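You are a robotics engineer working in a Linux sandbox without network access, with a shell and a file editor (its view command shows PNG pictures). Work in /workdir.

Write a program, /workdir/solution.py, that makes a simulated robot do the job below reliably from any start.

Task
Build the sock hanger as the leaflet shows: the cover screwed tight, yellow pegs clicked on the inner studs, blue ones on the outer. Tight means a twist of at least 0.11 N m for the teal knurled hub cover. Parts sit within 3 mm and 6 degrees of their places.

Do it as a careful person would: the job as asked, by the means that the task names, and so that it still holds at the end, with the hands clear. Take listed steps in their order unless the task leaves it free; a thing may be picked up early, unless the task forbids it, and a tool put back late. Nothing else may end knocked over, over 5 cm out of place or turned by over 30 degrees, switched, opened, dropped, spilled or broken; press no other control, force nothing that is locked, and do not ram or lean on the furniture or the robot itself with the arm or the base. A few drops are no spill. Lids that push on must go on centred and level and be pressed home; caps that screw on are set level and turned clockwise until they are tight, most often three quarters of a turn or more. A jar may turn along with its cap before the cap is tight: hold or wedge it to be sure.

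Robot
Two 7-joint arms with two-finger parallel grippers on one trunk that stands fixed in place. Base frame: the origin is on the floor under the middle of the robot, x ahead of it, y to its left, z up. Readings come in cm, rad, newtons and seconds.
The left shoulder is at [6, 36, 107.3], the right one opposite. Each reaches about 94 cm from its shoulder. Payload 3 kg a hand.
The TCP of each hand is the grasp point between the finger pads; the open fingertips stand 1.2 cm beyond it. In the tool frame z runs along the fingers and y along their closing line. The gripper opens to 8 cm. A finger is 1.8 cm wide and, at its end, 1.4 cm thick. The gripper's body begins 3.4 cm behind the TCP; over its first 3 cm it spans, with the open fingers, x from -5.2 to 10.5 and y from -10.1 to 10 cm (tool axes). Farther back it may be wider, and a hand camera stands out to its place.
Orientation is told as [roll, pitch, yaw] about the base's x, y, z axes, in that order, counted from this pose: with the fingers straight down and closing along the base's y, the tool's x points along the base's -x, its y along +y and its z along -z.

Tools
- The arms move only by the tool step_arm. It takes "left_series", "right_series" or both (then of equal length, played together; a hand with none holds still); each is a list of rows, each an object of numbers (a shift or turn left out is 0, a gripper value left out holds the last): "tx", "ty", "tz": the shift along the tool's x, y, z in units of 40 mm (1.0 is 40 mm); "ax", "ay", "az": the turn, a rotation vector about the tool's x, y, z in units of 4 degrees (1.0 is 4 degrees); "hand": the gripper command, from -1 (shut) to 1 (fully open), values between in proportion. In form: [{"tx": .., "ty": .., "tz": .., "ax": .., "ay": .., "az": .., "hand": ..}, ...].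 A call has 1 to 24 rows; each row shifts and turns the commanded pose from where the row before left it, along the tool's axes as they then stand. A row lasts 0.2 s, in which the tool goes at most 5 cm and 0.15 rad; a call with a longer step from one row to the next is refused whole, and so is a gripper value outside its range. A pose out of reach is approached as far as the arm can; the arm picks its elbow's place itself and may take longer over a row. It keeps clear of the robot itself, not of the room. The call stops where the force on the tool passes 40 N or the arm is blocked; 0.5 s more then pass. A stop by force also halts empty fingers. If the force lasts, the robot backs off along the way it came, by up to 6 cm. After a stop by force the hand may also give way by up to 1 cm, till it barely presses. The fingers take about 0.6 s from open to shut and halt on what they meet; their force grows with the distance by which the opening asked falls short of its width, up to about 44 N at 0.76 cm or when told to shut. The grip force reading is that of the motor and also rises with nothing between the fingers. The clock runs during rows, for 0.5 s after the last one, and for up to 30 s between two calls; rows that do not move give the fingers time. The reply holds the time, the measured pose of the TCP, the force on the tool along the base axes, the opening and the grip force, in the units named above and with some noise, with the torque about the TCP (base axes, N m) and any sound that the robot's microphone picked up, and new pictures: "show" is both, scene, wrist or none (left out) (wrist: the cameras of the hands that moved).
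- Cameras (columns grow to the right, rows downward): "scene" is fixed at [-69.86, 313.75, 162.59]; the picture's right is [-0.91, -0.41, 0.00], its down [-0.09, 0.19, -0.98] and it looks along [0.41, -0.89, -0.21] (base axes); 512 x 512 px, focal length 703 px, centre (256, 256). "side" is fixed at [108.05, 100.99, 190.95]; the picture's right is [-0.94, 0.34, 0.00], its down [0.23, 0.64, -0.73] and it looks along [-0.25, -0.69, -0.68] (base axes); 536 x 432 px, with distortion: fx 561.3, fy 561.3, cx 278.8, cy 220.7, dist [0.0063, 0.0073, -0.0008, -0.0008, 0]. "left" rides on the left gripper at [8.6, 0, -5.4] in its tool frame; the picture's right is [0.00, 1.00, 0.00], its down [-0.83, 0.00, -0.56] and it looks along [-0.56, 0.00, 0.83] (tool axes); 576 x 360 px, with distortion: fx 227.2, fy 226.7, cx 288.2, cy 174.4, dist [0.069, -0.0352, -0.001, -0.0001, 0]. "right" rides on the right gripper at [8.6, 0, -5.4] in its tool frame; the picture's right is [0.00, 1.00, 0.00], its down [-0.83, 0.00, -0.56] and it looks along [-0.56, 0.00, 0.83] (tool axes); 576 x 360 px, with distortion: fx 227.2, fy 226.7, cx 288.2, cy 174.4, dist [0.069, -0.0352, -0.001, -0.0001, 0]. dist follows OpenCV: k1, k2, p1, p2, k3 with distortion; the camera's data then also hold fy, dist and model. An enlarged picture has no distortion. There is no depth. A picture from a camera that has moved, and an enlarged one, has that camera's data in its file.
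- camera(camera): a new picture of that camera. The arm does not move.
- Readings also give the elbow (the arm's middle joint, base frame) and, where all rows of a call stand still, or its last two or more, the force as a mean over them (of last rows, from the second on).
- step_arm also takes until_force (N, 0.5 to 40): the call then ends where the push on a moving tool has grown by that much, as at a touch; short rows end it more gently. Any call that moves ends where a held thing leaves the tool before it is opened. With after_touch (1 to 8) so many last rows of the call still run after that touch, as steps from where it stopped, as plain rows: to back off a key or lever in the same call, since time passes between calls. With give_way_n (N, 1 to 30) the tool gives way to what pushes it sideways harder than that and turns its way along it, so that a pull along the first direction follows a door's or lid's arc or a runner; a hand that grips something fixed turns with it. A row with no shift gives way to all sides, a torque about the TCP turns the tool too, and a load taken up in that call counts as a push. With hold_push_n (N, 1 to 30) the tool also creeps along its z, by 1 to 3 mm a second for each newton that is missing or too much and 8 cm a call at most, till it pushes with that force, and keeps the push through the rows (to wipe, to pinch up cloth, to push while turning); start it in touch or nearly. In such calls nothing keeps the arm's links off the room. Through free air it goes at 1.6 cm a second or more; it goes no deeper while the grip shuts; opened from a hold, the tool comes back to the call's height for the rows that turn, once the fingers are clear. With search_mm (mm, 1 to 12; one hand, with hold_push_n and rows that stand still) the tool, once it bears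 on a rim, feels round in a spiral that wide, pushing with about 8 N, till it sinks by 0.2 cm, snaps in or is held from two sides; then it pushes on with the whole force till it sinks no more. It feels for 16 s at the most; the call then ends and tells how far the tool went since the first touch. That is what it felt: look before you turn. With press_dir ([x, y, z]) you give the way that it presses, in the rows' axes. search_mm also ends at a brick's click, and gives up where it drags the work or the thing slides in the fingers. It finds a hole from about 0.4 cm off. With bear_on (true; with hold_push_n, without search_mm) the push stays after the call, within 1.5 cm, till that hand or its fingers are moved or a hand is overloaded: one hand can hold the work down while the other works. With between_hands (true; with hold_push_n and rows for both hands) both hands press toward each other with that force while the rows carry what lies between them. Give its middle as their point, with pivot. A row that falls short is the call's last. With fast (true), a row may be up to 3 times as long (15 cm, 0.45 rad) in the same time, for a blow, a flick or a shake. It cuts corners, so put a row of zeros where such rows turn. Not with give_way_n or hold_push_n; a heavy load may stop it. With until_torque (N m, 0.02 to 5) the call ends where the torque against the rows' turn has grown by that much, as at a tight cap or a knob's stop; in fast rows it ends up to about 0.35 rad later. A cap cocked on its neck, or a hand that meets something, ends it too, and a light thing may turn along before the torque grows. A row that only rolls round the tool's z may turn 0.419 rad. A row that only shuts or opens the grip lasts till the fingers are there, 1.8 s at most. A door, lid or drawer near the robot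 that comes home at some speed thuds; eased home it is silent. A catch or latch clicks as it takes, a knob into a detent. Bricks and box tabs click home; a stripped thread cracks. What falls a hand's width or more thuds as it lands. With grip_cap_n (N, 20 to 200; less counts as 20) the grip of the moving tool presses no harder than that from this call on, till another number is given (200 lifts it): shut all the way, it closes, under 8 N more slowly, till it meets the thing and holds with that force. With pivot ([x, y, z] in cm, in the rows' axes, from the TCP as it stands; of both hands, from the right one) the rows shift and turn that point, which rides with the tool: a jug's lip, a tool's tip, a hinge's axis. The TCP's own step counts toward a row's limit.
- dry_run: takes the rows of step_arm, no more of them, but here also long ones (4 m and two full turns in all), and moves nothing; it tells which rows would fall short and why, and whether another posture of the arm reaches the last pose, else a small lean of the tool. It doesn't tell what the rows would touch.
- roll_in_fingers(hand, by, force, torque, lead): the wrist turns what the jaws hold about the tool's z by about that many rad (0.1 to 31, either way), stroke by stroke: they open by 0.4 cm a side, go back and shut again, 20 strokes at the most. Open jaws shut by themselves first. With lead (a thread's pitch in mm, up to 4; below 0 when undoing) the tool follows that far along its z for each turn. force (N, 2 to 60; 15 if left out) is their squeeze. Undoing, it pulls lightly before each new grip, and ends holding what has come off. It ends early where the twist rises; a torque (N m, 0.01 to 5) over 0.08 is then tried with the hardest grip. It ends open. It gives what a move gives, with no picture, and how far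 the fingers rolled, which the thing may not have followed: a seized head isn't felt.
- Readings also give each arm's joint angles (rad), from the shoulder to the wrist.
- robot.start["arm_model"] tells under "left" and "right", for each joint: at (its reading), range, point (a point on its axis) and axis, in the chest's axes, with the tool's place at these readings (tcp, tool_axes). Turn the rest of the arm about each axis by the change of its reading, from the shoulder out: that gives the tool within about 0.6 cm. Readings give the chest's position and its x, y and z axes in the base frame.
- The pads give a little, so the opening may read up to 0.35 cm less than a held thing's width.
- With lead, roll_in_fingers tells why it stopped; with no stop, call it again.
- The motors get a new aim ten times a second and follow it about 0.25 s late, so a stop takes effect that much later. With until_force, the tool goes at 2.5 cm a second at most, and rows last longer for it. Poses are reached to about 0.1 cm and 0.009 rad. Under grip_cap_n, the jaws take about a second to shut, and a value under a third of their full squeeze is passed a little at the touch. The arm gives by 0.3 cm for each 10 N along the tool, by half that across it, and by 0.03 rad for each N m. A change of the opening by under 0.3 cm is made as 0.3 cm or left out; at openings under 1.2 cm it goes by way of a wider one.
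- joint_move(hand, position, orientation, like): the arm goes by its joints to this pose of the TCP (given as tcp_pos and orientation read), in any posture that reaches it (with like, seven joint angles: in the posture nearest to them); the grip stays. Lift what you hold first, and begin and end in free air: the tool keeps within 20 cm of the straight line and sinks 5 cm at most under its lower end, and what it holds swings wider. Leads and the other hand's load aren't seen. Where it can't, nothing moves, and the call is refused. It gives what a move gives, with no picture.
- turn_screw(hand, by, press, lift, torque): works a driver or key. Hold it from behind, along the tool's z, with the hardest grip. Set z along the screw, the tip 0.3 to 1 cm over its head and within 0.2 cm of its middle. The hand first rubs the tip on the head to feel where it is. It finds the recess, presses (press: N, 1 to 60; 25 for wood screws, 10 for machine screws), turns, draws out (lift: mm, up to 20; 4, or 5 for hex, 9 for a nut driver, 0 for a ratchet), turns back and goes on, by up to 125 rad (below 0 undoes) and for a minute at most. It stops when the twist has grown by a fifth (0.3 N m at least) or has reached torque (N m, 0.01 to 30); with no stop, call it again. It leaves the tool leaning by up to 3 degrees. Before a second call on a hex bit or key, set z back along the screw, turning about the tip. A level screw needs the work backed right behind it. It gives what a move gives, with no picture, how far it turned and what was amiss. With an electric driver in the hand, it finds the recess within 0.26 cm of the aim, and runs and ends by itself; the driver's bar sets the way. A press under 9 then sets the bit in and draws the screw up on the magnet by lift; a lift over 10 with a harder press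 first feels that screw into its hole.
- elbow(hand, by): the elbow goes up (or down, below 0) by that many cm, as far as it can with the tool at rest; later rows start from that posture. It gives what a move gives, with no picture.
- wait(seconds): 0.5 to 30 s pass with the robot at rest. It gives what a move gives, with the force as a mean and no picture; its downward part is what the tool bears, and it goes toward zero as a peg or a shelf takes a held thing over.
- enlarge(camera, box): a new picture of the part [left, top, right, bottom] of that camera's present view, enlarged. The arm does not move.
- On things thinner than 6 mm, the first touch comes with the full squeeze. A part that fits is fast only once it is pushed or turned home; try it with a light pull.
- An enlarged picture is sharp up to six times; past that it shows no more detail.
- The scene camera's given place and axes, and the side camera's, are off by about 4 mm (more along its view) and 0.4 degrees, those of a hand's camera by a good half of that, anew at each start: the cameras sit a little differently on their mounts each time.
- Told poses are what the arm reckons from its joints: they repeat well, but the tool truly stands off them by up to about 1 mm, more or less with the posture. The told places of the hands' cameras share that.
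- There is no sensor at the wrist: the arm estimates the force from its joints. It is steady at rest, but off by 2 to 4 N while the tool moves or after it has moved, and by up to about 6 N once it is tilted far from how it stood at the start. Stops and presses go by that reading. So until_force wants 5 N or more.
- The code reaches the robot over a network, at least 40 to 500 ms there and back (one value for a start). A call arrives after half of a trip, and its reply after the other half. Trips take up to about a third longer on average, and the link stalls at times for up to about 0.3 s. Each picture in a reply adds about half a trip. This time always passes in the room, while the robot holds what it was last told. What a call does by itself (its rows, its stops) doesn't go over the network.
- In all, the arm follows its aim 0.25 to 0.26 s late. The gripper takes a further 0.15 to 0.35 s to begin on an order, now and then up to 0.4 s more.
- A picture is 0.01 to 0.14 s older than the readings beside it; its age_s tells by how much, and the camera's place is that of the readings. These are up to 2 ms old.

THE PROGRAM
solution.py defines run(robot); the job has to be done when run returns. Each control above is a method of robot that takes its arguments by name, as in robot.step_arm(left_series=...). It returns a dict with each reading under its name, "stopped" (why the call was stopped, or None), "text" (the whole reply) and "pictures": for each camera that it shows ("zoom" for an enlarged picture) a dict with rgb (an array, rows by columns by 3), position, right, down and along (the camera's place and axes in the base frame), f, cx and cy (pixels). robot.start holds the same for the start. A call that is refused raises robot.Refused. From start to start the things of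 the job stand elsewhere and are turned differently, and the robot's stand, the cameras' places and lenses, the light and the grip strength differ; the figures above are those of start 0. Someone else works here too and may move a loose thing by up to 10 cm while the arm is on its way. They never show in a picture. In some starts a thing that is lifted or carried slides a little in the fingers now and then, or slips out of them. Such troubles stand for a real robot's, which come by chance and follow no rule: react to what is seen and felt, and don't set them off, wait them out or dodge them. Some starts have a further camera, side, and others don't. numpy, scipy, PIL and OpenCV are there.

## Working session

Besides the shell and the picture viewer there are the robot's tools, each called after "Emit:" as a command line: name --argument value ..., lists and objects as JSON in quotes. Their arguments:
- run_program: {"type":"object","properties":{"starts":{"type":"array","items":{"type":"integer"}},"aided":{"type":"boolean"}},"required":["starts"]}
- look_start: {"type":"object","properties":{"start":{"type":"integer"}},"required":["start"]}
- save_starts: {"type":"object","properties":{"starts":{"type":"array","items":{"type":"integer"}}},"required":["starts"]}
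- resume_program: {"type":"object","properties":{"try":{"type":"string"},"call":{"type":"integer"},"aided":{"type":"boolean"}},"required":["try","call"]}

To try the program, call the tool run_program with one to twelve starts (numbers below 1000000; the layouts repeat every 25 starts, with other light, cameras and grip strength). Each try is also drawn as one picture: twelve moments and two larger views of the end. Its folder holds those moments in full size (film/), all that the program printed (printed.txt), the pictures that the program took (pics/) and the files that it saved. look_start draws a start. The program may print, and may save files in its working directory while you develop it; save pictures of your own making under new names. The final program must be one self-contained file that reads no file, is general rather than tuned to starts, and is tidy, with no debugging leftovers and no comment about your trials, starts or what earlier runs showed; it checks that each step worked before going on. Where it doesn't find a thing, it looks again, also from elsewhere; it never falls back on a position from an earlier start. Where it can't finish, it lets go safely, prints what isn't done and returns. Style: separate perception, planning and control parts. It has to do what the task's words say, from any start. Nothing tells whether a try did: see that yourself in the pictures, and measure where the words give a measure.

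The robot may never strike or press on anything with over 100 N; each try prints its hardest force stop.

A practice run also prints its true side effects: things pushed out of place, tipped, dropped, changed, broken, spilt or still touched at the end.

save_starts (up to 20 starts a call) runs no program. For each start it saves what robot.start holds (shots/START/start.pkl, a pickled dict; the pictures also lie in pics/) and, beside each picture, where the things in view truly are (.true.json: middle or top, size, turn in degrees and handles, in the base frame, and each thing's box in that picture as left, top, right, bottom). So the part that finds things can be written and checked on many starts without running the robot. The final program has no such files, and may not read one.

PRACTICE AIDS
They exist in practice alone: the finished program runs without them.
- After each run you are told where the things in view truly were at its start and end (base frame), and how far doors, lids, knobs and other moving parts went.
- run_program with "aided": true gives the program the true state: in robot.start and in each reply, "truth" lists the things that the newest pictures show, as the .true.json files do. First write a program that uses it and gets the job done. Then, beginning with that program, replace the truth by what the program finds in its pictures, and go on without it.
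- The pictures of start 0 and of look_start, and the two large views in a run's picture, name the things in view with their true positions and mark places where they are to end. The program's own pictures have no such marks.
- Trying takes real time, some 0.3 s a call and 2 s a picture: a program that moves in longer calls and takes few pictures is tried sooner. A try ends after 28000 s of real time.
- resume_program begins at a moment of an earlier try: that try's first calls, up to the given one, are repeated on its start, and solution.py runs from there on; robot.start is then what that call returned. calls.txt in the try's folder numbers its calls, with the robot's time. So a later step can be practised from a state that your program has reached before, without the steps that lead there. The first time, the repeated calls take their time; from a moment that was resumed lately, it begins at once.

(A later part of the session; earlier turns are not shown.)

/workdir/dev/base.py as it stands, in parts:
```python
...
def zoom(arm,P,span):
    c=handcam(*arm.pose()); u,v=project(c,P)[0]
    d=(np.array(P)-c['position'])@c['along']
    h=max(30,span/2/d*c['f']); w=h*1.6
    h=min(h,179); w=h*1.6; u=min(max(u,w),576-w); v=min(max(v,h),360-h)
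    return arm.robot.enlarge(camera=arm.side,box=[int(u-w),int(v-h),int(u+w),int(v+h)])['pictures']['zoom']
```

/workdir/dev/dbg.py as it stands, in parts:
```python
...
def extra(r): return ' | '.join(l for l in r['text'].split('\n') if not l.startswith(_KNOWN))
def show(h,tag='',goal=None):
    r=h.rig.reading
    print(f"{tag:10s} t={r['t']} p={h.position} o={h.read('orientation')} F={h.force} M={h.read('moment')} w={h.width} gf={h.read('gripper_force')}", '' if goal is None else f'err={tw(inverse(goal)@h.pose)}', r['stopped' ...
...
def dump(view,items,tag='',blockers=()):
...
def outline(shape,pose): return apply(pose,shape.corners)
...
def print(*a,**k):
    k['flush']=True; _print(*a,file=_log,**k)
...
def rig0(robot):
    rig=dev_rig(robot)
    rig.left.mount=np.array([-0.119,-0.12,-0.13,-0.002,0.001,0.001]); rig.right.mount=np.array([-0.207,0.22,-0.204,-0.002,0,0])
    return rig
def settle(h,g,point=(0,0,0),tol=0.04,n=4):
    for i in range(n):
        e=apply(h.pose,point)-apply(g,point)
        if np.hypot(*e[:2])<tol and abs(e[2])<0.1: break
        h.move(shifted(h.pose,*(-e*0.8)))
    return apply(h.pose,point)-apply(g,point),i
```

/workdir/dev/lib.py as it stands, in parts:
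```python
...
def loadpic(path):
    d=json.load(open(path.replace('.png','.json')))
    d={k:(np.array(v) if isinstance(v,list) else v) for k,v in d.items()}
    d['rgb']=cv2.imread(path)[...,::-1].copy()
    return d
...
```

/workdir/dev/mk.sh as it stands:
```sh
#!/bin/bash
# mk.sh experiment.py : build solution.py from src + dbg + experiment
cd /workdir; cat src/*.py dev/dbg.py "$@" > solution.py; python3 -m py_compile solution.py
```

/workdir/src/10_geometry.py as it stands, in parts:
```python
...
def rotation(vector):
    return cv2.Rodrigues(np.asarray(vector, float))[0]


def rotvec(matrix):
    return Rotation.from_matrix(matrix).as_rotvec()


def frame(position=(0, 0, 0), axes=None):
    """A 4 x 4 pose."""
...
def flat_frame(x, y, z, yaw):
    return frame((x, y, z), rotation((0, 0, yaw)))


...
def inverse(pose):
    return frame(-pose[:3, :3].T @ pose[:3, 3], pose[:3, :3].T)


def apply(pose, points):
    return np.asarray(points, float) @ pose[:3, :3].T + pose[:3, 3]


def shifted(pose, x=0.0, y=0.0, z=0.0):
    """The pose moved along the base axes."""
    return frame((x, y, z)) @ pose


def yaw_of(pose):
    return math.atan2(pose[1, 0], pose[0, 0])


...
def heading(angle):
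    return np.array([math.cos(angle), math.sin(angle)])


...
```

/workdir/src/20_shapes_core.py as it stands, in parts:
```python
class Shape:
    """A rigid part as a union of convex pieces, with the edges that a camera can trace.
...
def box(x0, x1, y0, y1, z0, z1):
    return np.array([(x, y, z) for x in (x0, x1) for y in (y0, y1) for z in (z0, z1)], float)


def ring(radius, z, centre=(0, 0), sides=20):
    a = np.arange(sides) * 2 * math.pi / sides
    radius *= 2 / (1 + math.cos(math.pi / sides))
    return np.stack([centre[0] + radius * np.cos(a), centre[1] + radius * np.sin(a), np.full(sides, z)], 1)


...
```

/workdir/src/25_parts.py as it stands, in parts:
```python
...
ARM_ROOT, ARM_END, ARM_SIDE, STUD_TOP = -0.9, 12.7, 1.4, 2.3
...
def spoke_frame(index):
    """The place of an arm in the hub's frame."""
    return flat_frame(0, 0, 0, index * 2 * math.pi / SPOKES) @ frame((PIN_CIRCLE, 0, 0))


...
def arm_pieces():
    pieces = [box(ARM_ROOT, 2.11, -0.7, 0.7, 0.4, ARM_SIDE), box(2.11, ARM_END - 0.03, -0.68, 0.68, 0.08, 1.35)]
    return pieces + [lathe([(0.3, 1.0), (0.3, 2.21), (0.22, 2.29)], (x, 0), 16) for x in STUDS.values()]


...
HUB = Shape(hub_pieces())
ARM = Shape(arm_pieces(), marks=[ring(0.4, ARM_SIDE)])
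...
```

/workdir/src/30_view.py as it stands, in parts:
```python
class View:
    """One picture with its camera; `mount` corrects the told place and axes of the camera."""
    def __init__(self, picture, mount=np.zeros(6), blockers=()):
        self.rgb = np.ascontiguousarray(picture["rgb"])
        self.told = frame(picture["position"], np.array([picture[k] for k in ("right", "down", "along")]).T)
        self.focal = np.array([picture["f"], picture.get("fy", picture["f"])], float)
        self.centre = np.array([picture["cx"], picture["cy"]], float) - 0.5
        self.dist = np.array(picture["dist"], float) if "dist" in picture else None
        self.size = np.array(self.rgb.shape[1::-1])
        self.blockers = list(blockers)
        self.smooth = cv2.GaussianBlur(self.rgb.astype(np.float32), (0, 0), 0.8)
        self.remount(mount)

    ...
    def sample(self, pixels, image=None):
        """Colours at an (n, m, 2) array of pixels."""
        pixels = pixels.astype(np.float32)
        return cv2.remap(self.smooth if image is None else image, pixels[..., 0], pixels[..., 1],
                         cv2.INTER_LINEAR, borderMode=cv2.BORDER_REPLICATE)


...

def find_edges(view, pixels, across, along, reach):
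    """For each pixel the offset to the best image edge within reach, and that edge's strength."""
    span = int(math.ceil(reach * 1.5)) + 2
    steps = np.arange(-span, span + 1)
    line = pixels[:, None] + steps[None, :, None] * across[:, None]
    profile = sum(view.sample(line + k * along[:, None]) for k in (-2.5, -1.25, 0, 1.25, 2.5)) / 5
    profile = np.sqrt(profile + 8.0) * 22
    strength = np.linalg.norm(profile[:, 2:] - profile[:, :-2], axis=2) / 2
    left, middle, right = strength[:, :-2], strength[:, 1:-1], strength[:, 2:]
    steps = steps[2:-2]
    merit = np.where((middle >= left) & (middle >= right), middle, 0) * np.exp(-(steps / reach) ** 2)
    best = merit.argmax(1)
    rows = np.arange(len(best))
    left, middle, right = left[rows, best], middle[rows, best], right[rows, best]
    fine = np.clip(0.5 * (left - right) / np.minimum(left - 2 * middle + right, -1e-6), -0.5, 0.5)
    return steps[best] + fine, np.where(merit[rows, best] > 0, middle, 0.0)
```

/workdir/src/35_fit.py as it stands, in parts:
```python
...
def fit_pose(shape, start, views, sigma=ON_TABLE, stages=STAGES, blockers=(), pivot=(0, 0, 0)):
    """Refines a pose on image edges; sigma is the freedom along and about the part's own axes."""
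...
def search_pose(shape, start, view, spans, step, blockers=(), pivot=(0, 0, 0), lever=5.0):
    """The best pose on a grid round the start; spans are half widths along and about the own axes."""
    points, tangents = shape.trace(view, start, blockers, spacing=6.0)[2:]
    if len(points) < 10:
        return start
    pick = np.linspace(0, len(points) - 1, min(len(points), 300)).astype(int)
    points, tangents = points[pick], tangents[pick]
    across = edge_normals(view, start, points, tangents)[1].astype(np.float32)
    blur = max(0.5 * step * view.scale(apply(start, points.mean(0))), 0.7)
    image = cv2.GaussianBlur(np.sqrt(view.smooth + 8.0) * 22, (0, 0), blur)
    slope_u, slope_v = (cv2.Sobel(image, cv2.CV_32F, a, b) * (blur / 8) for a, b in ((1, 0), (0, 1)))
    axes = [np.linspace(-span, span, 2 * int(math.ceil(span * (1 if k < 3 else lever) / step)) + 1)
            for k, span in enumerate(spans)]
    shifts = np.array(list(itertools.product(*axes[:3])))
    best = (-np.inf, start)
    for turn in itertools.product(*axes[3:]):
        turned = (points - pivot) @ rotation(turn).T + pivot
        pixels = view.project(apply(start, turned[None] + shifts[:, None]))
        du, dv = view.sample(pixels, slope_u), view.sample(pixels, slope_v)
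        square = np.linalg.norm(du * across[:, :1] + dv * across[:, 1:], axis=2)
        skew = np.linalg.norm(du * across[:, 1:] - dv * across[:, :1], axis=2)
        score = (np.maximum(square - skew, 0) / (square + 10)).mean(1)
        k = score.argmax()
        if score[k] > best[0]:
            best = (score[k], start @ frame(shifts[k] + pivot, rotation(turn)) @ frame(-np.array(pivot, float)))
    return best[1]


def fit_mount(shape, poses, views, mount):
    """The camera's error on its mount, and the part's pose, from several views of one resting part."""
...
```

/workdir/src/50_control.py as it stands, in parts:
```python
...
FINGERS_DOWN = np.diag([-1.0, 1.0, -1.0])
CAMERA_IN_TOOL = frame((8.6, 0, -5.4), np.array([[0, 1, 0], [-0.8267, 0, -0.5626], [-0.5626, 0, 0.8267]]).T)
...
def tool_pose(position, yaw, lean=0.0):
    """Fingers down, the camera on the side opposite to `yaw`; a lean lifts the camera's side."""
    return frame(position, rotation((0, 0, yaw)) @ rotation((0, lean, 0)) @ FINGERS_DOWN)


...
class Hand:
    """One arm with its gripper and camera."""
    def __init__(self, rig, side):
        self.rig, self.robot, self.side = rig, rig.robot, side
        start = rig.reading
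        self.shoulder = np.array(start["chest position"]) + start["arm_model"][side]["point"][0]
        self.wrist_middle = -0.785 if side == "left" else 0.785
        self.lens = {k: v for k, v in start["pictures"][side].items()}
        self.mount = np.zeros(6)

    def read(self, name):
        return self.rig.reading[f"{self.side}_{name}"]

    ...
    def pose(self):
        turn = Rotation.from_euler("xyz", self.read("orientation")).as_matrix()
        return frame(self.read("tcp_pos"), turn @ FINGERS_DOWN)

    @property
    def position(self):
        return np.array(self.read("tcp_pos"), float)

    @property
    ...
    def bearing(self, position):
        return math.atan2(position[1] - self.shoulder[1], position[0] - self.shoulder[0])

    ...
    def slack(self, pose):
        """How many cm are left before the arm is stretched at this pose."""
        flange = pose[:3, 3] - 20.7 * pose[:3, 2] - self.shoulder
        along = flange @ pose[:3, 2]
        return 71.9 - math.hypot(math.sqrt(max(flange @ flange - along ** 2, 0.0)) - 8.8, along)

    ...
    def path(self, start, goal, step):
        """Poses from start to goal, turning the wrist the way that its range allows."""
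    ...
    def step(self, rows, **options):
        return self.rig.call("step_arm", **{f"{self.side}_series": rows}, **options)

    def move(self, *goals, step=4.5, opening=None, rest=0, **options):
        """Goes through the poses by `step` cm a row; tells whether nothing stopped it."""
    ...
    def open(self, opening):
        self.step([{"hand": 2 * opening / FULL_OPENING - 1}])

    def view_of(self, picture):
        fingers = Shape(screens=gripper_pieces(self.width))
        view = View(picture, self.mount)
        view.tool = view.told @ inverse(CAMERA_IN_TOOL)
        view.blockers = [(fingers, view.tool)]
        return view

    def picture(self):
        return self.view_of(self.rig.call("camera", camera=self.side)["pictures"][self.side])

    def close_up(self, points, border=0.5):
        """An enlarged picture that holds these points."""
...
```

```bash
cd /workdir && python3 - <<'E'
s=open('src/30_view.py').read()
s=s.replace('''        self.smooth = cv2.GaussianBlur(self.rgb.astype(np.float32), (0, 0), 0.8)
''','''        self.light = cv2.GaussianBlur((self.rgb.astype(np.float32) / 255) ** GAMMA, (0, 0), 0.8)
''').replace("self.smooth if image is None","self.light if image is None")
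s="GAMMA = 2.0\n\n\ndef even_tones(light):\n    \"\"\"Light on a scale on which edges in shadow count as much as bright ones.\"\"\"\n    return 22 * np.sqrt(255 * light ** (1 / GAMMA) + 8.0)\n\n\n"+s
i=s.index('def find_edges')
s=s[:i]+'''def find_edges(view, pixels, across, along, reach):
    """For each pixel the offset to the best image edge within reach, and that edge's strength."""
    span = int(math.ceil(reach * 1.5)) + 4
    steps = np.arange(-span, span + 1)
    line = pixels[:, None] + steps[None, :, None] * across[:, None]
    light = sum(view.sample(line + k * along[:, None]) for k in (-2.5, -1.25, 0, 1.25, 2.5)) / 5
    rows = np.arange(len(pixels))
    strength, slope = (np.linalg.norm(p[:, 2:] - p[:, :-2], axis=2) / 2 for p in (even_tones(light), light))
    middle = strength[:, 2:-2]
    peak = (middle >= strength[:, 1:-3]) & (middle >= strength[:, 3:-1])
    merit = np.where(peak, middle, 0) * np.exp(-(steps[3:-3] / reach) ** 2)
    best = merit.argmax(1) + 2
    found = np.where(merit.max(1) > 0, strength[rows, best], 0.0)
    best += slope[rows[:, None], best[:, None] + (-1, 0, 1)].argmax(1) - 1
    left, middle, right = (slope[rows, best + k] for k in (-1, 0, 1))
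    fine = np.clip(0.5 * (left - right) / np.minimum(left - 2 * middle + right, -1e-7), -0.5, 0.5)
    return steps[best + 1] + fine, found


'''
open('src/30_view.py','w').write(s)
s=open('src/35_fit.py').read()
s=s.replace("np.sqrt(view.smooth + 8.0) * 22","even_tones(view.light)")
open('src/35_fit.py','w').write(s)
E
cat > /tmp/t1.py <<'E'
exec(open('dev/lib.py').read())
def tw(p): return np.concatenate([p[:3,3],np.degrees(rotvec(p[:3,:3]))])
def xyyaw(p): return np.array([*p[:3,3],np.degrees(yaw_of(p))])
import os
print(sorted(os.listdir('runs/006_start0/pics')))
fs=sorted(glob.glob('runs/006_start0/pics/*zoom.png'))
for GAMMA in (1.0,1.5,2.0,2.4):
  for ff in (fs[4:],fs[:4]):
    views=[View(loadpic(f)) for f in ff]
    hub=flat_frame(65.5,2,74,math.radians(16-60))
    poses=[fit_pose(HUB,search_pose(HUB,hub,v,(0.8,0.8,0,0,0,0.1),0.12),[v],(1,1,0.4,0,0,0.2)).pose for v in views]
    ML,hub=fit_mount(HUB,poses,views,np.zeros(6)); print(GAMMA,ML[:3],np.degrees(ML[3:]),xyyaw(hub))
  v=View(loadpic('runs/008_start0/pics/057_zoom.png'),ML); tool=v.told@inverse(CAMERA_IN_TOOL)
  v0=View(loadpic('runs/008_start0/pics/051_zoom.png'),ML)
  ROOT=Shape(arm_pieces()[:1],marks=[ring(0.4,ARM_SIDE)],screens=arm_pieces()[1:])
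  for S in (ARM,ROOT):
    arm=flat_frame(62.236,28.196,hub[2,3],math.radians(-91.162))
    f=fit_pose(S,arm,[v0],(1,1,0.01,0,0,0.1),pivot=(6,0,0))
    g=fit_pose(S,arm,[v0],(1,1,1,0,0,0.1),pivot=(6,0,0))
    T=tool_pose((62.17,24.46,75.44),-1.588); held=inverse(T)@f.pose
    h=fit_pose(S,tool@held,[v],(0.5,0.5,0.5,0.001,0.001,0.02),pivot=(3.7,0,0.8))
    h2=fit_pose(S,tool@held,[v],(0.5,0.5,0.001,0.001,0.001,0.02),pivot=(3.7,0,0.8))
    hh=fit_pose(HUB,hub,[v],(1,1,1,0,0,0.2),blockers=[(ARM,h.pose)])
    print('   ',f.pose[:3,3],g.pose[:3,3],tw(inverse(tool@held)@h.pose),tw(inverse(tool@held)@h2.pose)[:3],hh.pose[:3,3])
E
python3 /tmp/t1.py
```

```text
['000_left.json', '000_left.png', '000_right.json', '000_right.png', '000_scene.json', '000_scene.png', '000_side.json', '000_side.png', '023_zoom.json', '023_zoom.png', '025_zoom.json', '025_zoom.png', '028_zoom.json', '028_zoom.png', '030_zoom.json', '030_zoom.png', '036_zoom.json', '036_zoom.png', '038_zoom.json', '038_zoom.png', '041_zoom.json', '041_zoom.png', '043_zoom.json', '043_zoom.png']
1.0 [-0.207  0.225 -0.195] [-0.099 -0.016  0.016] [ 65.62    2.017  74.002 -44.174]
1.0 [-0.118 -0.105 -0.125] [-0.065  0.047  0.03 ] [ 65.522   1.926  73.842 -44.18 ]
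    [62.242 28.19  73.842] [62.241 28.216 73.911] [-0.098 -0.007  0.025 -0.    -0.     0.216] [-0.08  -0.006  0.   ] [65.538  1.901 73.828]
    [62.241 28.19  73.842] [62.24  28.236 73.974] [-0.098 -0.006  0.023 -0.    -0.     0.182] [-0.081 -0.006  0.   ] [65.538  1.901 73.828]
1.5 [-0.206  0.231 -0.191] [-0.079 -0.018  0.021] [ 65.62    2.017  74.003 -44.173]
1.5 [-0.115 -0.091 -0.124] [-0.013  0.036  0.022] [ 65.522   1.926  73.844 -44.183]
    [62.242 28.19  73.844] [62.241 28.195 73.858] [-0.08  -0.005  0.01  -0.    -0.     0.22 ] [-0.072 -0.004  0.   ] [65.538  1.898 73.834]
    [62.242 28.189 73.844] [62.24  28.224 73.946] [-0.08  -0.004  0.009 -0.    -0.     0.175] [-0.074 -0.004  0.   ] [65.538  1.898 73.834]
2.0 [-0.205  0.238 -0.193] [-0.057 -0.02   0.012] [ 65.62    2.016  74.006 -44.155]
2.0 [-0.11  -0.084 -0.123] [0.023 0.022 0.018] [ 65.523   1.928  73.841 -44.186]
    [62.242 28.19  73.841] [62.242 28.19  73.842] [-0.066 -0.002 -0.    -0.    -0.     0.211] [-0.067 -0.002 -0.   ] [65.54   1.896 73.835]
    [62.242 28.188 73.842] [62.241 28.215 73.92 ] [-0.068 -0.003 -0.    -0.    -0.     0.18 ] [-0.068 -0.003 -0.   ] [65.54   1.896 73.835]
2.4 [-0.203  0.243 -0.196] [-0.041 -0.024  0.005] [ 65.62    2.015  74.007 -44.141]
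2.4 [-0.109 -0.076 -0.126] [0.054 0.021 0.019] [ 65.524   1.928  73.84  -44.191]
    [62.244 28.189 73.84 ] [62.244 28.19  73.844] [-0.06  -0.003 -0.001 -0.    -0.     0.226] [-0.061 -0.003 -0.   ] [65.539  1.895 73.838]
    [62.243 28.187 73.84 ] [62.242 28.21  73.906] [-0.062 -0.002 -0.002 -0.    -0.     0.185] [-0.063 -0.003 -0.   ] [65.539  1.895 73.838]
```

```bash
cd /workdir
python3 - <<'E'
s=open('/workdir/dev/dbg.py').read()
s=s.replace("np.array([-0.119,-0.12,-0.13,-0.002,0.001,0.001])","np.array([-0.11,-0.084,-0.123,0.0004,0.0004,0.0003])").replace("np.array([-0.207,0.22,-0.204,-0.002,0,0])","np.array([-0.205,0.238,-0.193,-0.001,-0.0003,0.0002])")
i=s.index('def settle')
s=s[:i]+'''def settle(h,g,point=(0,0,0),tol=0.025,n=8):
    es=[]
    for i in range(n):
        e=apply(h.pose,point)-apply(g,point); es.append(e.round(2).tolist())
        if np.hypot(*e[:2])<tol and abs(e[2])<0.07: break
        h.move(shifted(h.pose,*(-e*0.6)))
    return es
'''
open('/workdir/dev/dbg.py','w').write(s)
E
cat > dev/e4.py <<'E'
def pick_arm(L,arm,g=2.9):
    yaw=yaw_of(arm)
    L.move(tool_pose(apply(arm,(g,0,8)),yaw),opening=2.6)
    for i in range(3):
        v=L.close_up(outline(ARM,arm))
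        p=search_pose(ARM,arm,v,(0.6,0.6,0,0,0,0.06),0.1,pivot=(6,0,0))
        f=fit_pose(ARM,p,[v],pivot=(6,0,0)); print('arm',xyyaw(f.pose),f.support,f.count,v.tool[:3,3],L.rig.reading['t'])
    arm=f.pose; G=tool_pose(apply(arm,(g,0,1.55)),yaw_of(arm))
    L.move(shifted(G,z=1.5),G,step=2); show(L,'at',G)
    v=L.close_up(apply(arm,box(-1,3,-1,1,0,1.4)))
    f=fit_pose(ARM,arm,[v],pivot=(0,0,0)); print('arm at',xyyaw(f.pose),f.support,f.count)
    L.open(0); show(L,'shut',G)
    v=L.close_up(apply(arm,box(-1,3,-1,1,0,1.4)))
    f=fit_pose(ARM,arm,[v],pivot=(0,0,0)); print('arm shut',xyyaw(f.pose),f.support,f.count)
    held=inverse(v.tool)@f.pose
    L.move(shifted(G,z=4),step=2)
    return held
def look(L,held,hub):
    v=L.close_up(np.vstack([outline(HUB,hub),apply(L.pose@held,[(2,0,1)])]),0)
    f=fit_pose(ARM,v.tool@held,[v],(0.5,0.05,0.1,0.002,0.01,0.005),pivot=(2.9,0,0.8))
    h=fit_pose(HUB,hub,[v],(1,1,0.2,0,0,0.2),blockers=[(ARM,f.pose)])
    print('held change',tw(inverse(v.tool@held)@f.pose),round(f.support,2),'hub',xyyaw(h.pose),round(h.support,2))
    return inverse(v.tool)@f.pose,h.pose
def run(robot):
    rig=rig0(robot); L,R=rig.left,rig.right
    hub=flat_frame(65.52,1.93,73.84,math.radians(-44.17))
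    held=pick_arm(L,flat_frame(62.25,28.15,73.84,-1.59))
    def goal(z,dx=0,dy=0): return hub@spoke_frame(5)@frame((dx,dy,z))@inverse(held)
    def err(): return tw(inverse(hub@spoke_frame(5))@L.pose@held)
    L.move(goal(4),goal(1.3),rest=1)
    for dx,dy in [(0,0)]+[(d,0) for d in (0.05,-0.05,0.1,-0.1,0.15,-0.15)]+[(0,d) for d in (0.05,-0.05,0.1,-0.1,0.15,-0.15)]+[(0,0)]:
        held,hub=look(L,held,hub)
        L.move(goal(1.05,dx,dy)); es=settle(L,goal(1.05,dx,dy),held[:3,3])
        print('--',dx,dy,es); print('    before',err(),L.force)
        L.step([dict(tz=0.42/4),{},{}]); print('    after ',err(),L.force,extra(rig.reading))
        L.step([dict(tz=-0.7/4),{}])
E
dev/mk.sh dev/e4.py
```

```text
(no output)
```

Emit:
resume_program --try "006_start0" --call 37

```text
start 0: the program ran to its end; ended at 188 s after 141 calls; force stops 0; side effects: octo arm0 is still touched; picture: runs/009_start0/film.png
truly, at the start (base frame, cm): teal hanger hub middle [77.4, 3.6, 75.3], turned -72.0 degrees; white hanger arm middle [62.2, 22.3, 75.1], turned -91.0 degrees; white hanger arm middle [66.2, 24.1, 75.1], turned -82.0 degrees; white hanger arm middle [71.2, 25.5, 75.1], turned -82.0 degrees; white hanger arm middle [75.8, 24.6, 75.1], turned -97.0 degrees; white hanger arm middle [91.2, 29.2, 75.1], turned -103.0 degrees; white hanger arm middle [84.0, 30.8, 75.1], turned -79.0 degrees; teal knurled hub cover middle [59.2, -28.6, 75.0], turned -84.0 degrees; yellow hanger peg middle [70.8, -27.6, 78.0], turned -62.0 degrees; yellow hanger peg middle [82.7, -38.3, 78.0], turned -62.0 degrees; yellow hanger peg middle [75.5, -36.4, 78.0], turned -62.0 degrees; yellow hanger peg middle [78.0, -29.5, 78.0], turned -62.0 degrees; yellow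 hanger peg middle [82.8, -26.9, 78.0], turned -62.0 degrees; yellow hanger peg middle [85.2, -31.3, 78.0], turned -62.0 degrees; blue hanger peg middle [73.1, -32.0, 78.0], turned -62.0 degrees; blue hanger peg middle [77.8, -40.9, 78.0], turned -62.0 degrees
truly, at the end (base frame, cm): teal hanger hub middle [69.7, 0.4, 75.3], turned -104.0 degrees; white hanger arm middle [63.1, -7.3, 76.5], turned -104.0 degrees; white hanger arm middle [66.2, 24.1, 75.1], turned -82.0 degrees; white hanger arm middle [71.2, 25.5, 75.1], turned -82.0 degrees; white hanger arm middle [75.8, 24.6, 75.1], turned -97.0 degrees; white hanger arm middle [91.2, 29.2, 75.1], turned -103.0 degrees; white hanger arm middle [84.0, 30.8, 75.1], turned -79.0 degrees; teal knurled hub cover middle [59.2, -28.6, 75.0], turned -84.0 degrees; yellow hanger peg middle [70.8, -27.6, 78.0], turned -62.0 degrees; yellow hanger peg middle [82.7, -38.3, 78.0], turned -62.0 degrees; yellow hanger peg middle [75.5, -36.4, 78.0], turned -62.0 degrees; yellow hanger peg middle [78.0, -29.5, 78.0], turned -62.0 degrees; yellow hanger peg middle [82.8, -26.9, 78.0], turned -62.0 degrees; yellow hanger peg middle [85.2, -31.3, 78.0], turned -62.0 degrees; blue hanger peg middle [73.1, -32.0, 78.0], turned -62.0 degrees; blue hanger peg middle [77.8, -40.9, 78.0], turned -62.0 degrees
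```

```bash
cd /workdir && cat $(ls -d runs/* | tail -1)/log.txt
```

```text
arm [ 62.262  28.195  73.84  -91.148] 0.9025010466575623 286 [62.081 25.218 81.803] 63.7
arm [ 62.254  28.187  73.84  -91.153] 0.8890442848205566 285 [62.069 25.226 81.796] 63.7
arm [ 62.254  28.191  73.84  -91.155] 0.8888006806373596 286 [62.07  25.226 81.796] 63.7
at         t=66.2 p=[62.2  25.3  75.35] o=[0.002, -0.005, -1.595] F=[-1.7 -1.6 -1.1] M=[0.11, -0.03, -0.09] w=2.55 gf=0.1 err=[ 0.008  0.004  0.04  -0.114 -0.287  0.232]  
arm at [ 62.228  28.225  73.839 -91.111] 0.9478410482406616 271
shut       t=68.0 p=[62.19 25.3  75.36] o=[0.002, -0.005, -1.594] F=[-1.8 -1.8 -1. ] M=[0.14, -0.02, -0.08] w=1.34 gf=43.7 err=[ 0.008 -0.006  0.03  -0.114 -0.287  0.174]  
arm shut [ 62.182  28.208  73.841 -91.338] 0.981219470500946 237
held change [-0.006  0.002 -0.002  0.    -0.008 -0.004] 1.0 hub [ 65.516   1.903  73.855 -44.206] 0.86
-- 0 0 [[0.06, 0.06, 0.03], [-0.03, 0.05, 0.02], [-0.03, 0.05, 0.02], [-0.0, -0.04, 0.01], [-0.0, -0.03, 0.01], [-0.0, -0.03, 0.01], [0.1, 0.02, -0.01], [-0.03, 0.04, 0.03]]
    before [-0.018 -0.039  1.078  0.14  -0.093  0.22 ] [-2.9 -2.7 -0.7]
    after  [0.075 0.074 0.887 0.369 0.079 0.22 ] [-3.3 -0.7  3.9] 
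held change [ 0.001  0.003 -0.002 -0.    -0.007 -0.006] 1.0 hub [ 65.56    1.937  73.844 -44.209] 0.86
-- 0.05 0 [[0.03, -0.04, 0.07], [0.02, -0.03, 0.06], [0.02, -0.03, 0.05], [-0.01, 0.04, -0.01], [-0.02, 0.03, -0.02], [-0.02, 0.03, -0.02], [0.03, -0.1, -0.02], [-0.01, 0.03, -0.02]]
    before [ 0.032 -0.027  1.018 -0.146  0.301 -0.301] [-0.2  1.  -1.8]
    after  [ 0.036 -0.006  0.638 -0.146  0.301 -0.301] [-1.3 -0.4  1.8] 
held change [ 0.006 -0.    -0.004  0.    -0.011 -0.001] 1.0 hub [ 65.458   1.859  73.837 -44.374] 0.87
-- -0.05 0 [[-0.03, -0.06, -0.05], [-0.02, -0.05, -0.04], [0.07, -0.01, -0.05], [-0.08, 0.05, 0.02], [0.02, -0.05, 0.01], [0.02, -0.01, 0.02], [0.01, -0.01, 0.02]]
    before [-0.043  0.017  1.072 -0.262 -0.455 -0.138] [-0.8  0.7 -0.3]
    after  [-0.067  0.031  0.632 -0.262 -0.455 -0.138] [-1.6 -0.1  0.4] 
held change [-0.001  0.001 -0.003  0.    -0.009 -0.004] 1.0 hub [ 65.432   1.843  73.832 -44.43 ] 0.87
-- 0.1 0 [[0.03, 0.06, 0.01], [0.03, 0.05, -0.0], [-0.03, -0.11, -0.0], [0.04, 0.05, -0.01], [-0.08, 0.01, -0.0], [0.01, -0.06, -0.0], [0.03, -0.04, 0.01], [0.02, 0.04, -0.03]]
    before [ 0.087 -0.009  0.999  0.14  -0.178 -0.083] [-2.  -0.4 -0.4]
    after  [0.113 0.074 0.889 0.369 0.395 0.031] [-2.5  0.5  5.1] 
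held change [ 0.003  0.001 -0.002  0.    -0.008 -0.003] 1.0 hub [ 65.418   1.844  73.836 -44.408] 0.85
-- -0.1 0 [[-0.07, -0.03, 0.12], [-0.03, 0.05, 0.06], [0.02, -0.04, -0.06], [0.02, -0.03, -0.05], [-0.02, 0.05, 0.04], [-0.02, 0.04, 0.03], [0.03, -0.05, 0.03], [-0.02, 0.08, -0.08]]
    before [-0.062  0.024  1.08  -0.09   0.33   0.291] [-1.9 -1.2 -0.6]
    after  [-0.062  0.024  0.63  -0.09   0.33   0.291] [-3.7 -0.2 -0.7] 
held change [ 0.002  0.002 -0.002  0.    -0.015 -0.006] 1.0 hub [ 65.411   1.819  73.848 -44.501] 0.86
-- 0.15 0 [[-0.03, 0.01, 0.03], [-0.04, -0.01, 0.02], [-0.04, -0.01, 0.02], [0.03, 0.01, 0.0], [0.02, 0.01, -0.01]]
    before [ 0.139  0.02   1.04  -0.032 -0.372 -0.138] [-1.7  0.8 -0.7]
    after  [0.173 0.116 0.871 0.083 0.029 0.092] [-2.1 -0.2  3.8] 
held change [-0.005  0.     0.003  0.     0.006 -0.005] 1.0 hub [ 65.43    1.79   73.838 -44.375] 0.86
-- -0.15 0 [[-0.04, 0.03, 0.04], [-0.05, 0.03, 0.04], [-0.05, 0.03, 0.04], [0.1, -0.05, -0.06], [-0.04, 0.01, 0.06], [-0.04, 0.02, -0.07], [0.02, 0.01, -0.05]]
    before [-0.162  0.016  1.004 -0.031 -0.137 -0.154] [-0.5 -0.4 -0.8]
    after  [-0.181  0.053  0.644 -0.031 -0.137 -0.154] [-1.9 -1.6 -1.3] 
held change [ 0.001  0.001 -0.001  0.    -0.003 -0.006] 1.0 hub [ 65.41    1.822  73.837 -44.514] 0.87
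-- 0 0.05 [[0.01, 0.0, 0.06]]
    before [-0.007  0.056  1.109  0.37   0.146 -0.02 ] [-1.7 -0.1 -0.2]
    after  [ 0.001  0.027  0.659  0.37   0.146 -0.02 ] [-1.7 -0.3  0.2] 
held change [-0.    -0.    -0.002  0.    -0.016 -0.003] 1.0 hub [ 65.358   1.744  73.848 -44.406] 0.86
-- 0 -0.05 [[0.02, -0.13, 0.03], [0.06, 0.05, 0.01], [-0.06, -0.01, 0.01], [-0.05, -0.0, 0.01], [0.06, 0.05, 0.02], [-0.06, -0.0, -0.01], [-0.05, -0.0, 0.0], [0.06, 0.07, -0.01]]
    before [ 0.05   0.008  1.032 -0.317  0.244 -0.131] [-2.1 -1.6 -1.1]
    after  [ 0.033 -0.007  0.572 -0.317  0.244 -0.131] [-1.  -0.5 -0.1] 
held change [ 0.002  0.002 -0.002  0.    -0.007 -0.008] 1.0 hub [ 65.265   1.66   73.844 -44.321] 0.87
-- 0 0.1 [[-0.02, -0.01, 0.0]]
    before [ 0.014  0.08   1.054 -0.03  -0.164  0.292] [-2.1 -0.1 -1.4]
    after  [ 0.031  0.095  0.604 -0.03  -0.164  0.292] [-0.9  2.  -0.5] 
held change [-0.005 -0.001  0.002  0.     0.003 -0.002] 1.0 hub [ 65.244   1.579  73.831 -44.013] 0.88
-- 0 -0.1 [[-0.02, 0.03, -0.03], [-0.04, 0.03, 0.03], [0.01, -0.08, 0.02], [-0.02, 0.03, 0.01], [-0.02, 0.02, 0.01], [0.02, -0.08, 0.02], [0.05, 0.01, 0.02], [0.04, 0.01, -0.0]]
    before [-0.011 -0.065  1.058 -0.03  -0.161 -0.019] [-3.   0.2 -1.7]
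    after  [ 0.03  -0.01   0.903  0.027  0.125 -0.018] [-3.3  0.7  5.2] 
held change [ 0.003 -0.    -0.001  0.    -0.008 -0.004] 1.0 hub [ 65.257   1.581  73.851 -44.025] 0.86
-- 0 0.15 [[-0.01, 0.0, 0.06]]
    before [-0.001  0.143  1.106  0.027  0.003 -0.01 ] [-2.5 -0.3 -0.8]
    after  [-0.008  0.131  0.606  0.027  0.003 -0.01 ] [ 0.1  0.3 -0.8] 
held change [-0.002 -0.    -0.     0.    -0.008 -0.004] 1.0 hub [ 65.227   1.509  73.861 -43.739] 0.86
-- 0 -0.15 [[0.03, 0.01, 0.05], [-0.03, -0.02, 0.02], [-0.0, 0.02, -0.0]]
    before [-0.022 -0.159  1.047  0.028 -0.005  0.158] [ 0.9  1.7 -0.1]
    after  [-0.008 -0.11   0.849  0.142  0.225  0.158] [-1.3  1.9  5. ] 
held change [ 0.001 -0.001 -0.001  0.    -0.006 -0.003] 1.0 hub [ 65.276   1.511  73.832 -43.694] 0.86
-- 0 0 [[-0.0, 0.06, 0.07], [0.03, -0.04, -0.06], [-0.02, 0.07, 0.03], [0.02, -0.03, 0.03], [0.02, -0.03, 0.03], [-0.01, 0.04, -0.04], [-0.02, 0.02, -0.04], [-0.02, -0.0, 0.03]]
    before [ 0.007 -0.023  1.078  0.028  0.047  0.167] [ 0.2 -0.3 -1.1]
    after  [-0.017 -0.049  0.638  0.028  0.047  0.167] [-0.9 -0.9  1.9] 
```

```bash
cd /workdir && cat > /tmp/t2.py <<'E'
exec(open('dev/lib.py').read())
def tw(p): return np.concatenate([p[:3,3],np.degrees(rotvec(p[:3,:3]))])
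for s in (0,1,2,3,4,5):
    st=pickle.load(open(f'shots/{s}/start.pkl','rb'))
    for side in ('left','right'):
        T=frame(st[side+'_tcp_pos'],Rotation.from_euler('xyz',st[side+'_orientation']).as_matrix()@FINGERS_DOWN)
        v=View(st['pictures'][side])
        print(s,side,tw(inverse(T)@v.told@inverse(CAMERA_IN_TOOL)),st[side+'_orientation'])
E
python3 /tmp/t2.py; head -60 runs/009_start0/calls.txt | tail -24; ls runs/009_start0/pics | grep png
```

```text
0 left [ 0.062 -0.08   0.    -0.019  0.005  0.067] [0.0, 0.0, 0.002]
0 right [-0.01   0.09  -0.082 -0.049 -0.008  0.034] [0.0, 0.0, 0.0]
1 left [-0.099  0.022 -0.018 -0.017  0.016 -0.005] [0.0, 0.0, 0.0]
1 right [-0.057 -0.025 -0.065 -0.015  0.037  0.04 ] [0.0, 0.0, 0.0]
2 left [ 0.006  0.073 -0.021 -0.016  0.057 -0.128] [0.0, 0.0, -0.002]
2 right [-0.104  0.05  -0.069  0.005  0.073 -0.065] [0.0, 0.0, 0.0]
3 left [-0.091  0.08  -0.032 -0.013 -0.013 -0.058] [0.0, 0.0, 0.0]
3 right [-0.093 -0.017 -0.084  0.025 -0.025 -0.084] [0.0, 0.0, -0.002]
4 left [ 0.01  -0.057 -0.015  0.063 -0.016 -0.01 ] [0.0, 0.002, 0.002]
4 right [ 0.014  0.058 -0.064  0.046  0.041 -0.017] [0.0, 0.0, 0.0]
5 left [ 0.006 -0.031 -0.021  0.07   0.062  0.028] [0.0, 0.0, 0.0]
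5 right [-0.012  0.037 -0.057  0.069  0.084  0.04 ] [0.0, 0.0, 0.0]
37 61.3 s step_arm
38 61.5 s camera
39 61.8 s camera
40 63.7 s step_arm
41 64.0 s enlarge
42 64.3 s enlarge
43 64.7 s enlarge
44 66.2 s step_arm
45 66.5 s enlarge
46 68.0 s step_arm
47 68.2 s enlarge
48 69.6 s step_arm
49 72.1 s step_arm
50 72.3 s enlarge
51 73.3 s step_arm
52 74.3 s step_arm
53 75.1 s step_arm
54 76.1 s step_arm
55 77.0 s step_arm
56 77.8 s step_arm
57 78.7 s step_arm
58 79.6 s step_arm
59 80.5 s step_arm
60 81.8 s step_arm
049_left.png
050_right.png
052_zoom.png
053_zoom.png
054_zoom.png
057_zoom.png
059_zoom.png
063_zoom.png
077_zoom.png
091_zoom.png
102_zoom.png
116_zoom.png
130_zoom.png
139_zoom.png
150_zoom.png
154_zoom.png
167_zoom.png
172_zoom.png
185_zoom.png
190_zoom.png
196_zoom.png
```

```bash
cd /workdir && cat > /tmp/t2.py <<'E'
exec(open('dev/lib.py').read())
import re,os
def tw(p): return np.concatenate([p[:3,3],np.degrees(rotvec(p[:3,:3]))])
txt=open('runs/006_start0/log.txt').read() if os.path.exists('runs/006_start0/log.txt') else open('runs/006_start0/printed.txt').read()
L=[l for l in txt.split('\n') if l.startswith('cal')]
fs=sorted(glob.glob('runs/006_start0/pics/*zoom.png'))
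L+=[l for l in open('runs/009_start0/log.txt') if l.startswith(('at','shut'))]
fs+=['runs/009_start0/pics/057_zoom.png','runs/009_start0/pics/059_zoom.png']
for l,f in zip(L,fs):
    p=np.array(re.search(r'p=\[([^\]]*)\]',l).group(1).split(),float); o=eval(re.search(r'o=(\[[^\]]*\])',l).group(1))
    T=frame(p,Rotation.from_euler('xyz',o).as_matrix()@FINGERS_DOWN); v=View(loadpic(f)); V=v.told@inverse(CAMERA_IN_TOOL)
    print(o,'tool',tw(inverse(T)@V),'base',V[:3,3]-p)
E
python3 /tmp/t2.py
```

```text
[-0.002, -0.003, 0.599] tool [-0.007  0.064 -0.011 -0.033  0.035  0.021] base [-0.03   0.057  0.01 ]
[0.002, -0.25, -0.803] tool [ 0.05  -0.078  0.004  0.046  0.132 -0.156] base [-0.089 -0.02  -0.017]
[0.0, -0.007, -2.201] tool [-0.146 -0.067 -0.027  0.005 -0.048 -0.192] base [-0.14  -0.078  0.028]
[-0.011, 0.454, 2.876] tool [-0.164  0.035 -0.038  0.055 -0.059 -0.087] base [-0.168  0.009 -0.039]
[0.007, 0.0, -0.598] tool [ 0.033  0.006 -0.026  0.04  -0.041 -0.073] base [-0.024  0.023  0.026]
[-0.002, -0.25, 0.803] tool [-0.103  0.048 -0.093  0.079 -0.059  0.163] base [0.018 0.089 0.116]
[0.005, -0.004, 2.197] tool [-0.085 -0.014 -0.109 -0.01   0.037  0.123] base [-0.038  0.077  0.109]
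[0.004, 0.456, -2.874] tool [-0.024 -0.086 -0.062  0.007 -0.105  0.188] base [-0.07   0.07   0.045]
[0.002, -0.005, -1.595] tool [-0.052 -0.11   0.016 -0.024  0.058 -0.029] base [-0.111 -0.049 -0.016]
[0.002, -0.005, -1.594] tool [-0.049 -0.098  0.009 -0.032  0.085  0.017] base [-0.099 -0.047 -0.009]
```

```bash
cd /workdir
python3 - <<'E'
s=open('/workdir/src/50_control.py').read()
s=s.replace('''        self.mount = np.zeros(6)
''','''        self.mount = np.zeros(6)
        self.offset, self.skew = np.zeros(3), np.eye(3)
''')
s=s.replace('''        turn = Rotation.from_euler("xyz", self.read("orientation")).as_matrix()
        return frame(self.read("tcp_pos"), turn @ FINGERS_DOWN)
''','''        """The tool's pose as read, brought in line with the camera's place in the last picture."""
        turn = Rotation.from_euler("xyz", self.read("orientation")).as_matrix()
        return frame(self.position, self.skew @ turn @ FINGERS_DOWN)
''')
s=s.replace('''np.array(self.read("tcp_pos"), float)
''','''self.read("tcp_pos") + self.offset
''')
s=s.replace('''        view.blockers = [(fingers, view.tool)]
''','''        view.blockers = [(fingers, view.tool)]
        self.offset = self.offset + view.tool[:3, 3] - self.position
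        self.skew = rotation(rotvec(view.tool[:3, :3] @ self.pose[:3, :3].T @ self.skew))
''')
open('/workdir/src/50_control.py','w').write(s)
E
cat > /tmp/t3.py <<'E'
exec(open('dev/lib.py').read())
names=set()
for s in range(25):
    T={}
    for f in glob.glob(f'shots/{s}/pics/*.true.json'):
        for t in json.load(open(f))['things']:
            T[(t['name'],tuple(t['centre']))]=t; names.add(t['name'])
    T=list(T.values())
    arms=[t for t in T if 'arm' in t['name']]; pegs=[t for t in T if 'peg' in t['name'] and 'hanger peg' in t['name']]
    da=sorted(math.hypot(t['centre'][0]-6,t['centre'][1]-36) for t in arms)
    far=max(arms,key=lambda t:t['centre'][0])
    dp=sorted(math.hypot(t['centre'][0]-6,t['centre'][1]+36) for t in pegs)
    fp=max(pegs,key=lambda t:math.hypot(t['centre'][0]-6,t['centre'][1]+36))
    print(s,len(arms),np.round(da[-3:],1),far['centre'][:2],far['yaw'],'| pegs',len(pegs),np.round(dp[-4:],1),fp['yaw'],round(math.degrees(math.atan2(fp['centre'][1]+36,fp['centre'][0]-6))))
print(names)
E
python3 /tmp/t3.py
```

```text
0 6 [70.7 78.2 85.5] [91.2, 29.2] -103.0 | pegs 8 [72.3 76.7 77.3 79.3] -62.0 3
1 6 [69.3 73.8 84.5] [88.4, 17.4] -76.0 | pegs 8 [74.4 76.3 80.6 81.6] -90.0 13
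2 6 [71.  76.2 86.5] [91.4, 22.4] -75.0 | pegs 8 [73.1 73.4 78.5 78.9] -90.0 5
3 6 [69.2 80.2 87.7] [93.0, 25.2] -68.0 | pegs 8 [74.5 76.1 78.4 80.8] -110.0 10
4 6 [71.1 75.4 82.5] [87.2, 21.2] -98.0 | pegs 8 [74.9 77.2 81.3 82.5] -99.0 7
5 6 [70.8 77.2 85.3] [90.4, 23.5] -92.0 | pegs 8 [74.2 78.8 78.8 81.1] -51.0 11
6 6 [70.  75.  79.7] [85.5, 30.5] -90.0 | pegs 8 [72.  73.3 77.5 78. ] -82.0 1
7 6 [68.6 74.6 85.7] [91.3, 28.1] -83.0 | pegs 8 [72.5 73.3 78.2 78.7] -88.0 10
8 6 [69.5 73.6 78.8] [84.7, 32.3] -110.0 | pegs 8 [75.8 76.2 81.3 81.6] -90.0 5
9 6 [70.8 78.4 85.7] [91.2, 27.0] -77.0 | pegs 8 [74.2 75.4 79.6 80.1] -76.0 7
10 6 [70.6 75.9 85.9] [90.4, 19.9] -88.0 | pegs 8 [71.5 72.6 77.4 78.1] -97.0 3
11 6 [69.5 77.  84.2] [90.0, 30.1] -98.0 | pegs 8 [74.5 78.8 79.6 81.5] -59.0 8
12 6 [71.3 76.1 81.8] [87.7, 31.5] -68.0 | pegs 8 [73.1 74.6 79.1 80. ] -86.0 16
13 6 [74.  78.3 85.9] [91.7, 30.4] -101.0 | pegs 8 [70.3 72.  76.3 77.3] -96.0 7
14 6 [70.7 75.9 80.6] [85.3, 21.4] -73.0 | pegs 8 [74.4 76.8 79.9 80.7] -71.0 7
15 6 [70.9 78.1 86.5] [90.9, 19.5] -89.0 | pegs 8 [70.3 72.6 76.7 77.8] -102.0 3
16 6 [69.4 77.1 85.1] [90.0, 22.1] -78.0 | pegs 8 [70.7 72.9 77.  78.2] -103.0 3
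17 6 [71.4 76.2 84. ] [89.3, 25.1] -85.0 | pegs 8 [71.9 74.8 78.2 79.8] -100.0 11
18 6 [68.2 75.  81. ] [87.0, 33.7] -74.0 | pegs 8 [72.4 74.6 77.4 79.5] -104.0 12
19 6 [70.5 75.7 81. ] [86.5, 26.7] -91.0 | pegs 8 [73.3 73.4 78.7 78.9] -90.0 4
20 6 [71.8 76.7 85.6] [91.1, 26.9] -64.0 | pegs 8 [71.4 74.4 77.9 79.5] -99.0 12
21 6 [70.5 77.  81.5] [87.3, 30.6] -102.0 | pegs 8 [74.8 76.4 80.9 81.8] -89.0 13
22 6 [71.9 75.7 81.2] [87.0, 29.7] -96.0 | pegs 8 [72.9 74.7 79.  80. ] -89.0 14
23 6 [70.6 78.1 84.2] [89.0, 22.1] -95.0 | pegs 8 [74.3 75.1 80.  80.6] -84.0 14
24 6 [69.4 76.1 83.5] [89.3, 30.6] -95.0 | pegs 8 [74.7 77.1 80.1 81.1] -69.0 8
{'blue hanger peg', 'white hanger arm', 'yellow hanger peg', 'teal hanger hub', 'teal knurled hub cover'}
```

```bash
cd /workdir && cat > dev/e5.py <<'E'
def locate(h,shape,pose,pivot=(0,0,0),spans=(0.6,0.6,0,0,0,0.06),blockers=(),tag=None):
    v=h.close_up(outline(shape,pose))
    p=search_pose(shape,pose,v,spans,0.1,pivot=pivot,blockers=blockers)
    f=fit_pose(shape,p,[v],pivot=pivot,blockers=blockers); print('  fit',tag,xyyaw(f.pose),round(f.support,2),f.count)
    if tag: dump(v,[(shape,f.pose)],tag)
    return f.pose
def pick_arm(L,arm,g=2.9):
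    yaw=yaw_of(arm)
    L.move(tool_pose(apply(arm,(g,0,7)),yaw),opening=2.3)
    arm=locate(L,ARM,arm,(6,0,0))
    G=tool_pose(apply(arm,(g,0,1.55)),yaw_of(arm))
    L.move(shifted(G,z=1.5),G,step=2); show(L,'at',G)
    L.open(0); show(L,'shut',G); held=inverse(L.pose)@arm
    L.move(shifted(G,z=4),step=2)
    return held
def look(L,held,hub,bl):
    v=L.close_up(np.vstack([outline(HUB,hub),apply(L.pose@held,[(2,0,1)])]),0)
    f=fit_pose(ARM,v.tool@held,[v],(0.5,0.1,0.1,0.002,0.01,0.01),pivot=(2.9,0,0.8))
    h=fit_pose(HUB,hub,[v],(1,1,0.2,0,0,0.2),blockers=[(ARM,f.pose)]+bl)
    print('held change',tw(inverse(v.tool@held)@f.pose),round(f.support,2),'hub',xyyaw(h.pose),round(h.support,2))
    return inverse(v.tool)@f.pose,h.pose
def fetch_far(L,arm,to):
    stud=apply(arm,(5.7,0,0)); yaw=L.bearing(stud)+math.pi
    def grip(stud,lean):
        T=tool_pose((0,0,0),yaw,lean); corner=stud+np.append(0.45*heading(yaw),1.52)
        return tool_pose(corner-apply(T,(-0.9,0,1.2)),yaw,lean)
    lean=next(l for l in np.arange(0,0.7,0.02) if L.slack(grip(stud,l))>0.8); print('lean',lean)
    G=grip(stud,lean); H=G@frame((0,0,-4))
    L.move(shifted(H,x=-8,z=3),H,opening=2.2); show(L,'far hover',H)
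    arm=locate(L,ARM,arm,(6,0,0),tag='far'); G=grip(apply(arm,(5.7,0,0)),lean)
    L.move(shifted(G,z=1.2),G,step=1.5); show(L,'far at',G)
    L.open(0); show(L,'far shut',G); held=inverse(L.pose)@arm
    L.move(shifted(G,z=0.5),step=1); show(L,'far lift')
    E=to@inverse(held); L.move(shifted(E,z=0.5),E,step=2); show(L,'far set',E)
    L.open(2.2); L.move(shifted(E,z=4))
    return to
def run(robot):
    rig=rig0(robot); L,R=rig.left,rig.right
    hub=flat_frame(65.52,1.93,73.84,math.radians(-44.17)); done=[]
    arms=[(62.2,22.3,-91),(66.2,24.1,-82),(71.2,25.5,-82),(75.8,24.6,-97),(84.0,30.8,-79),(91.2,29.2,-103)]
    for (x,y,a),k in zip(arms,(5,0,4,1,3,2)):
        arm=flat_frame(x,y,73.84,math.radians(a))@frame((-5.9,0,0))
        if x>86: arm=fetch_far(L,arm,shifted(arm,x=-11))
        held=pick_arm(L,arm)
        def goal(z,dx=0,dy=0): return hub@spoke_frame(k)@frame((dx,dy,z))@inverse(held)
        def err(): return tw(inverse(hub@spoke_frame(k))@L.pose@held)
        L.move(goal(4),goal(1.3))
        for t in range(3):
            held,hub=look(L,held,hub,[(ARM,hub@spoke_frame(j)) for j in done])
            L.move(goal(1.1)); es=settle(L,goal(1.1),held[:3,3],tol=0.07,n=3)
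            print('--',k,es); print('    before',err(),L.force)
            L.step([dict(tz=0.5/4),{}]); print('    after ',err(),L.force,extra(rig.reading))
            if err()[2]<0.76: break
            L.step([dict(tz=-0.7/4),{}])
        L.move(goal(0.03),step=0.3,rest=2); print('    home ',err(),L.force,extra(rig.reading))
        L.open(2.3); L.move(shifted(L.pose,z=4),step=2); done.append(k)
        v=L.close_up(np.vstack([outline(HUB,hub),outline(ARM,hub@spoke_frame(k))]),0)
        hub=fit_pose(HUB,hub,[v],(1,1,0.2,0,0,0.2),blockers=[(ARM,hub@spoke_frame(j)) for j in done]).pose
        f=fit_pose(ARM,hub@spoke_frame(k),[v],(0.3,0.3,0.3,0.02,0.05,0.05)); print('   seated',tw(inverse(hub@spoke_frame(k))@f.pose),f.support,xyyaw(hub))
    dump(v,[(HUB,hub),(ARM,f.pose)],'end')
    L.move(shifted(L.pose,z=8),tool_pose((50,40,98),-1.57))
E
dev/mk.sh dev/e5.py
```

```text
(no output)
```

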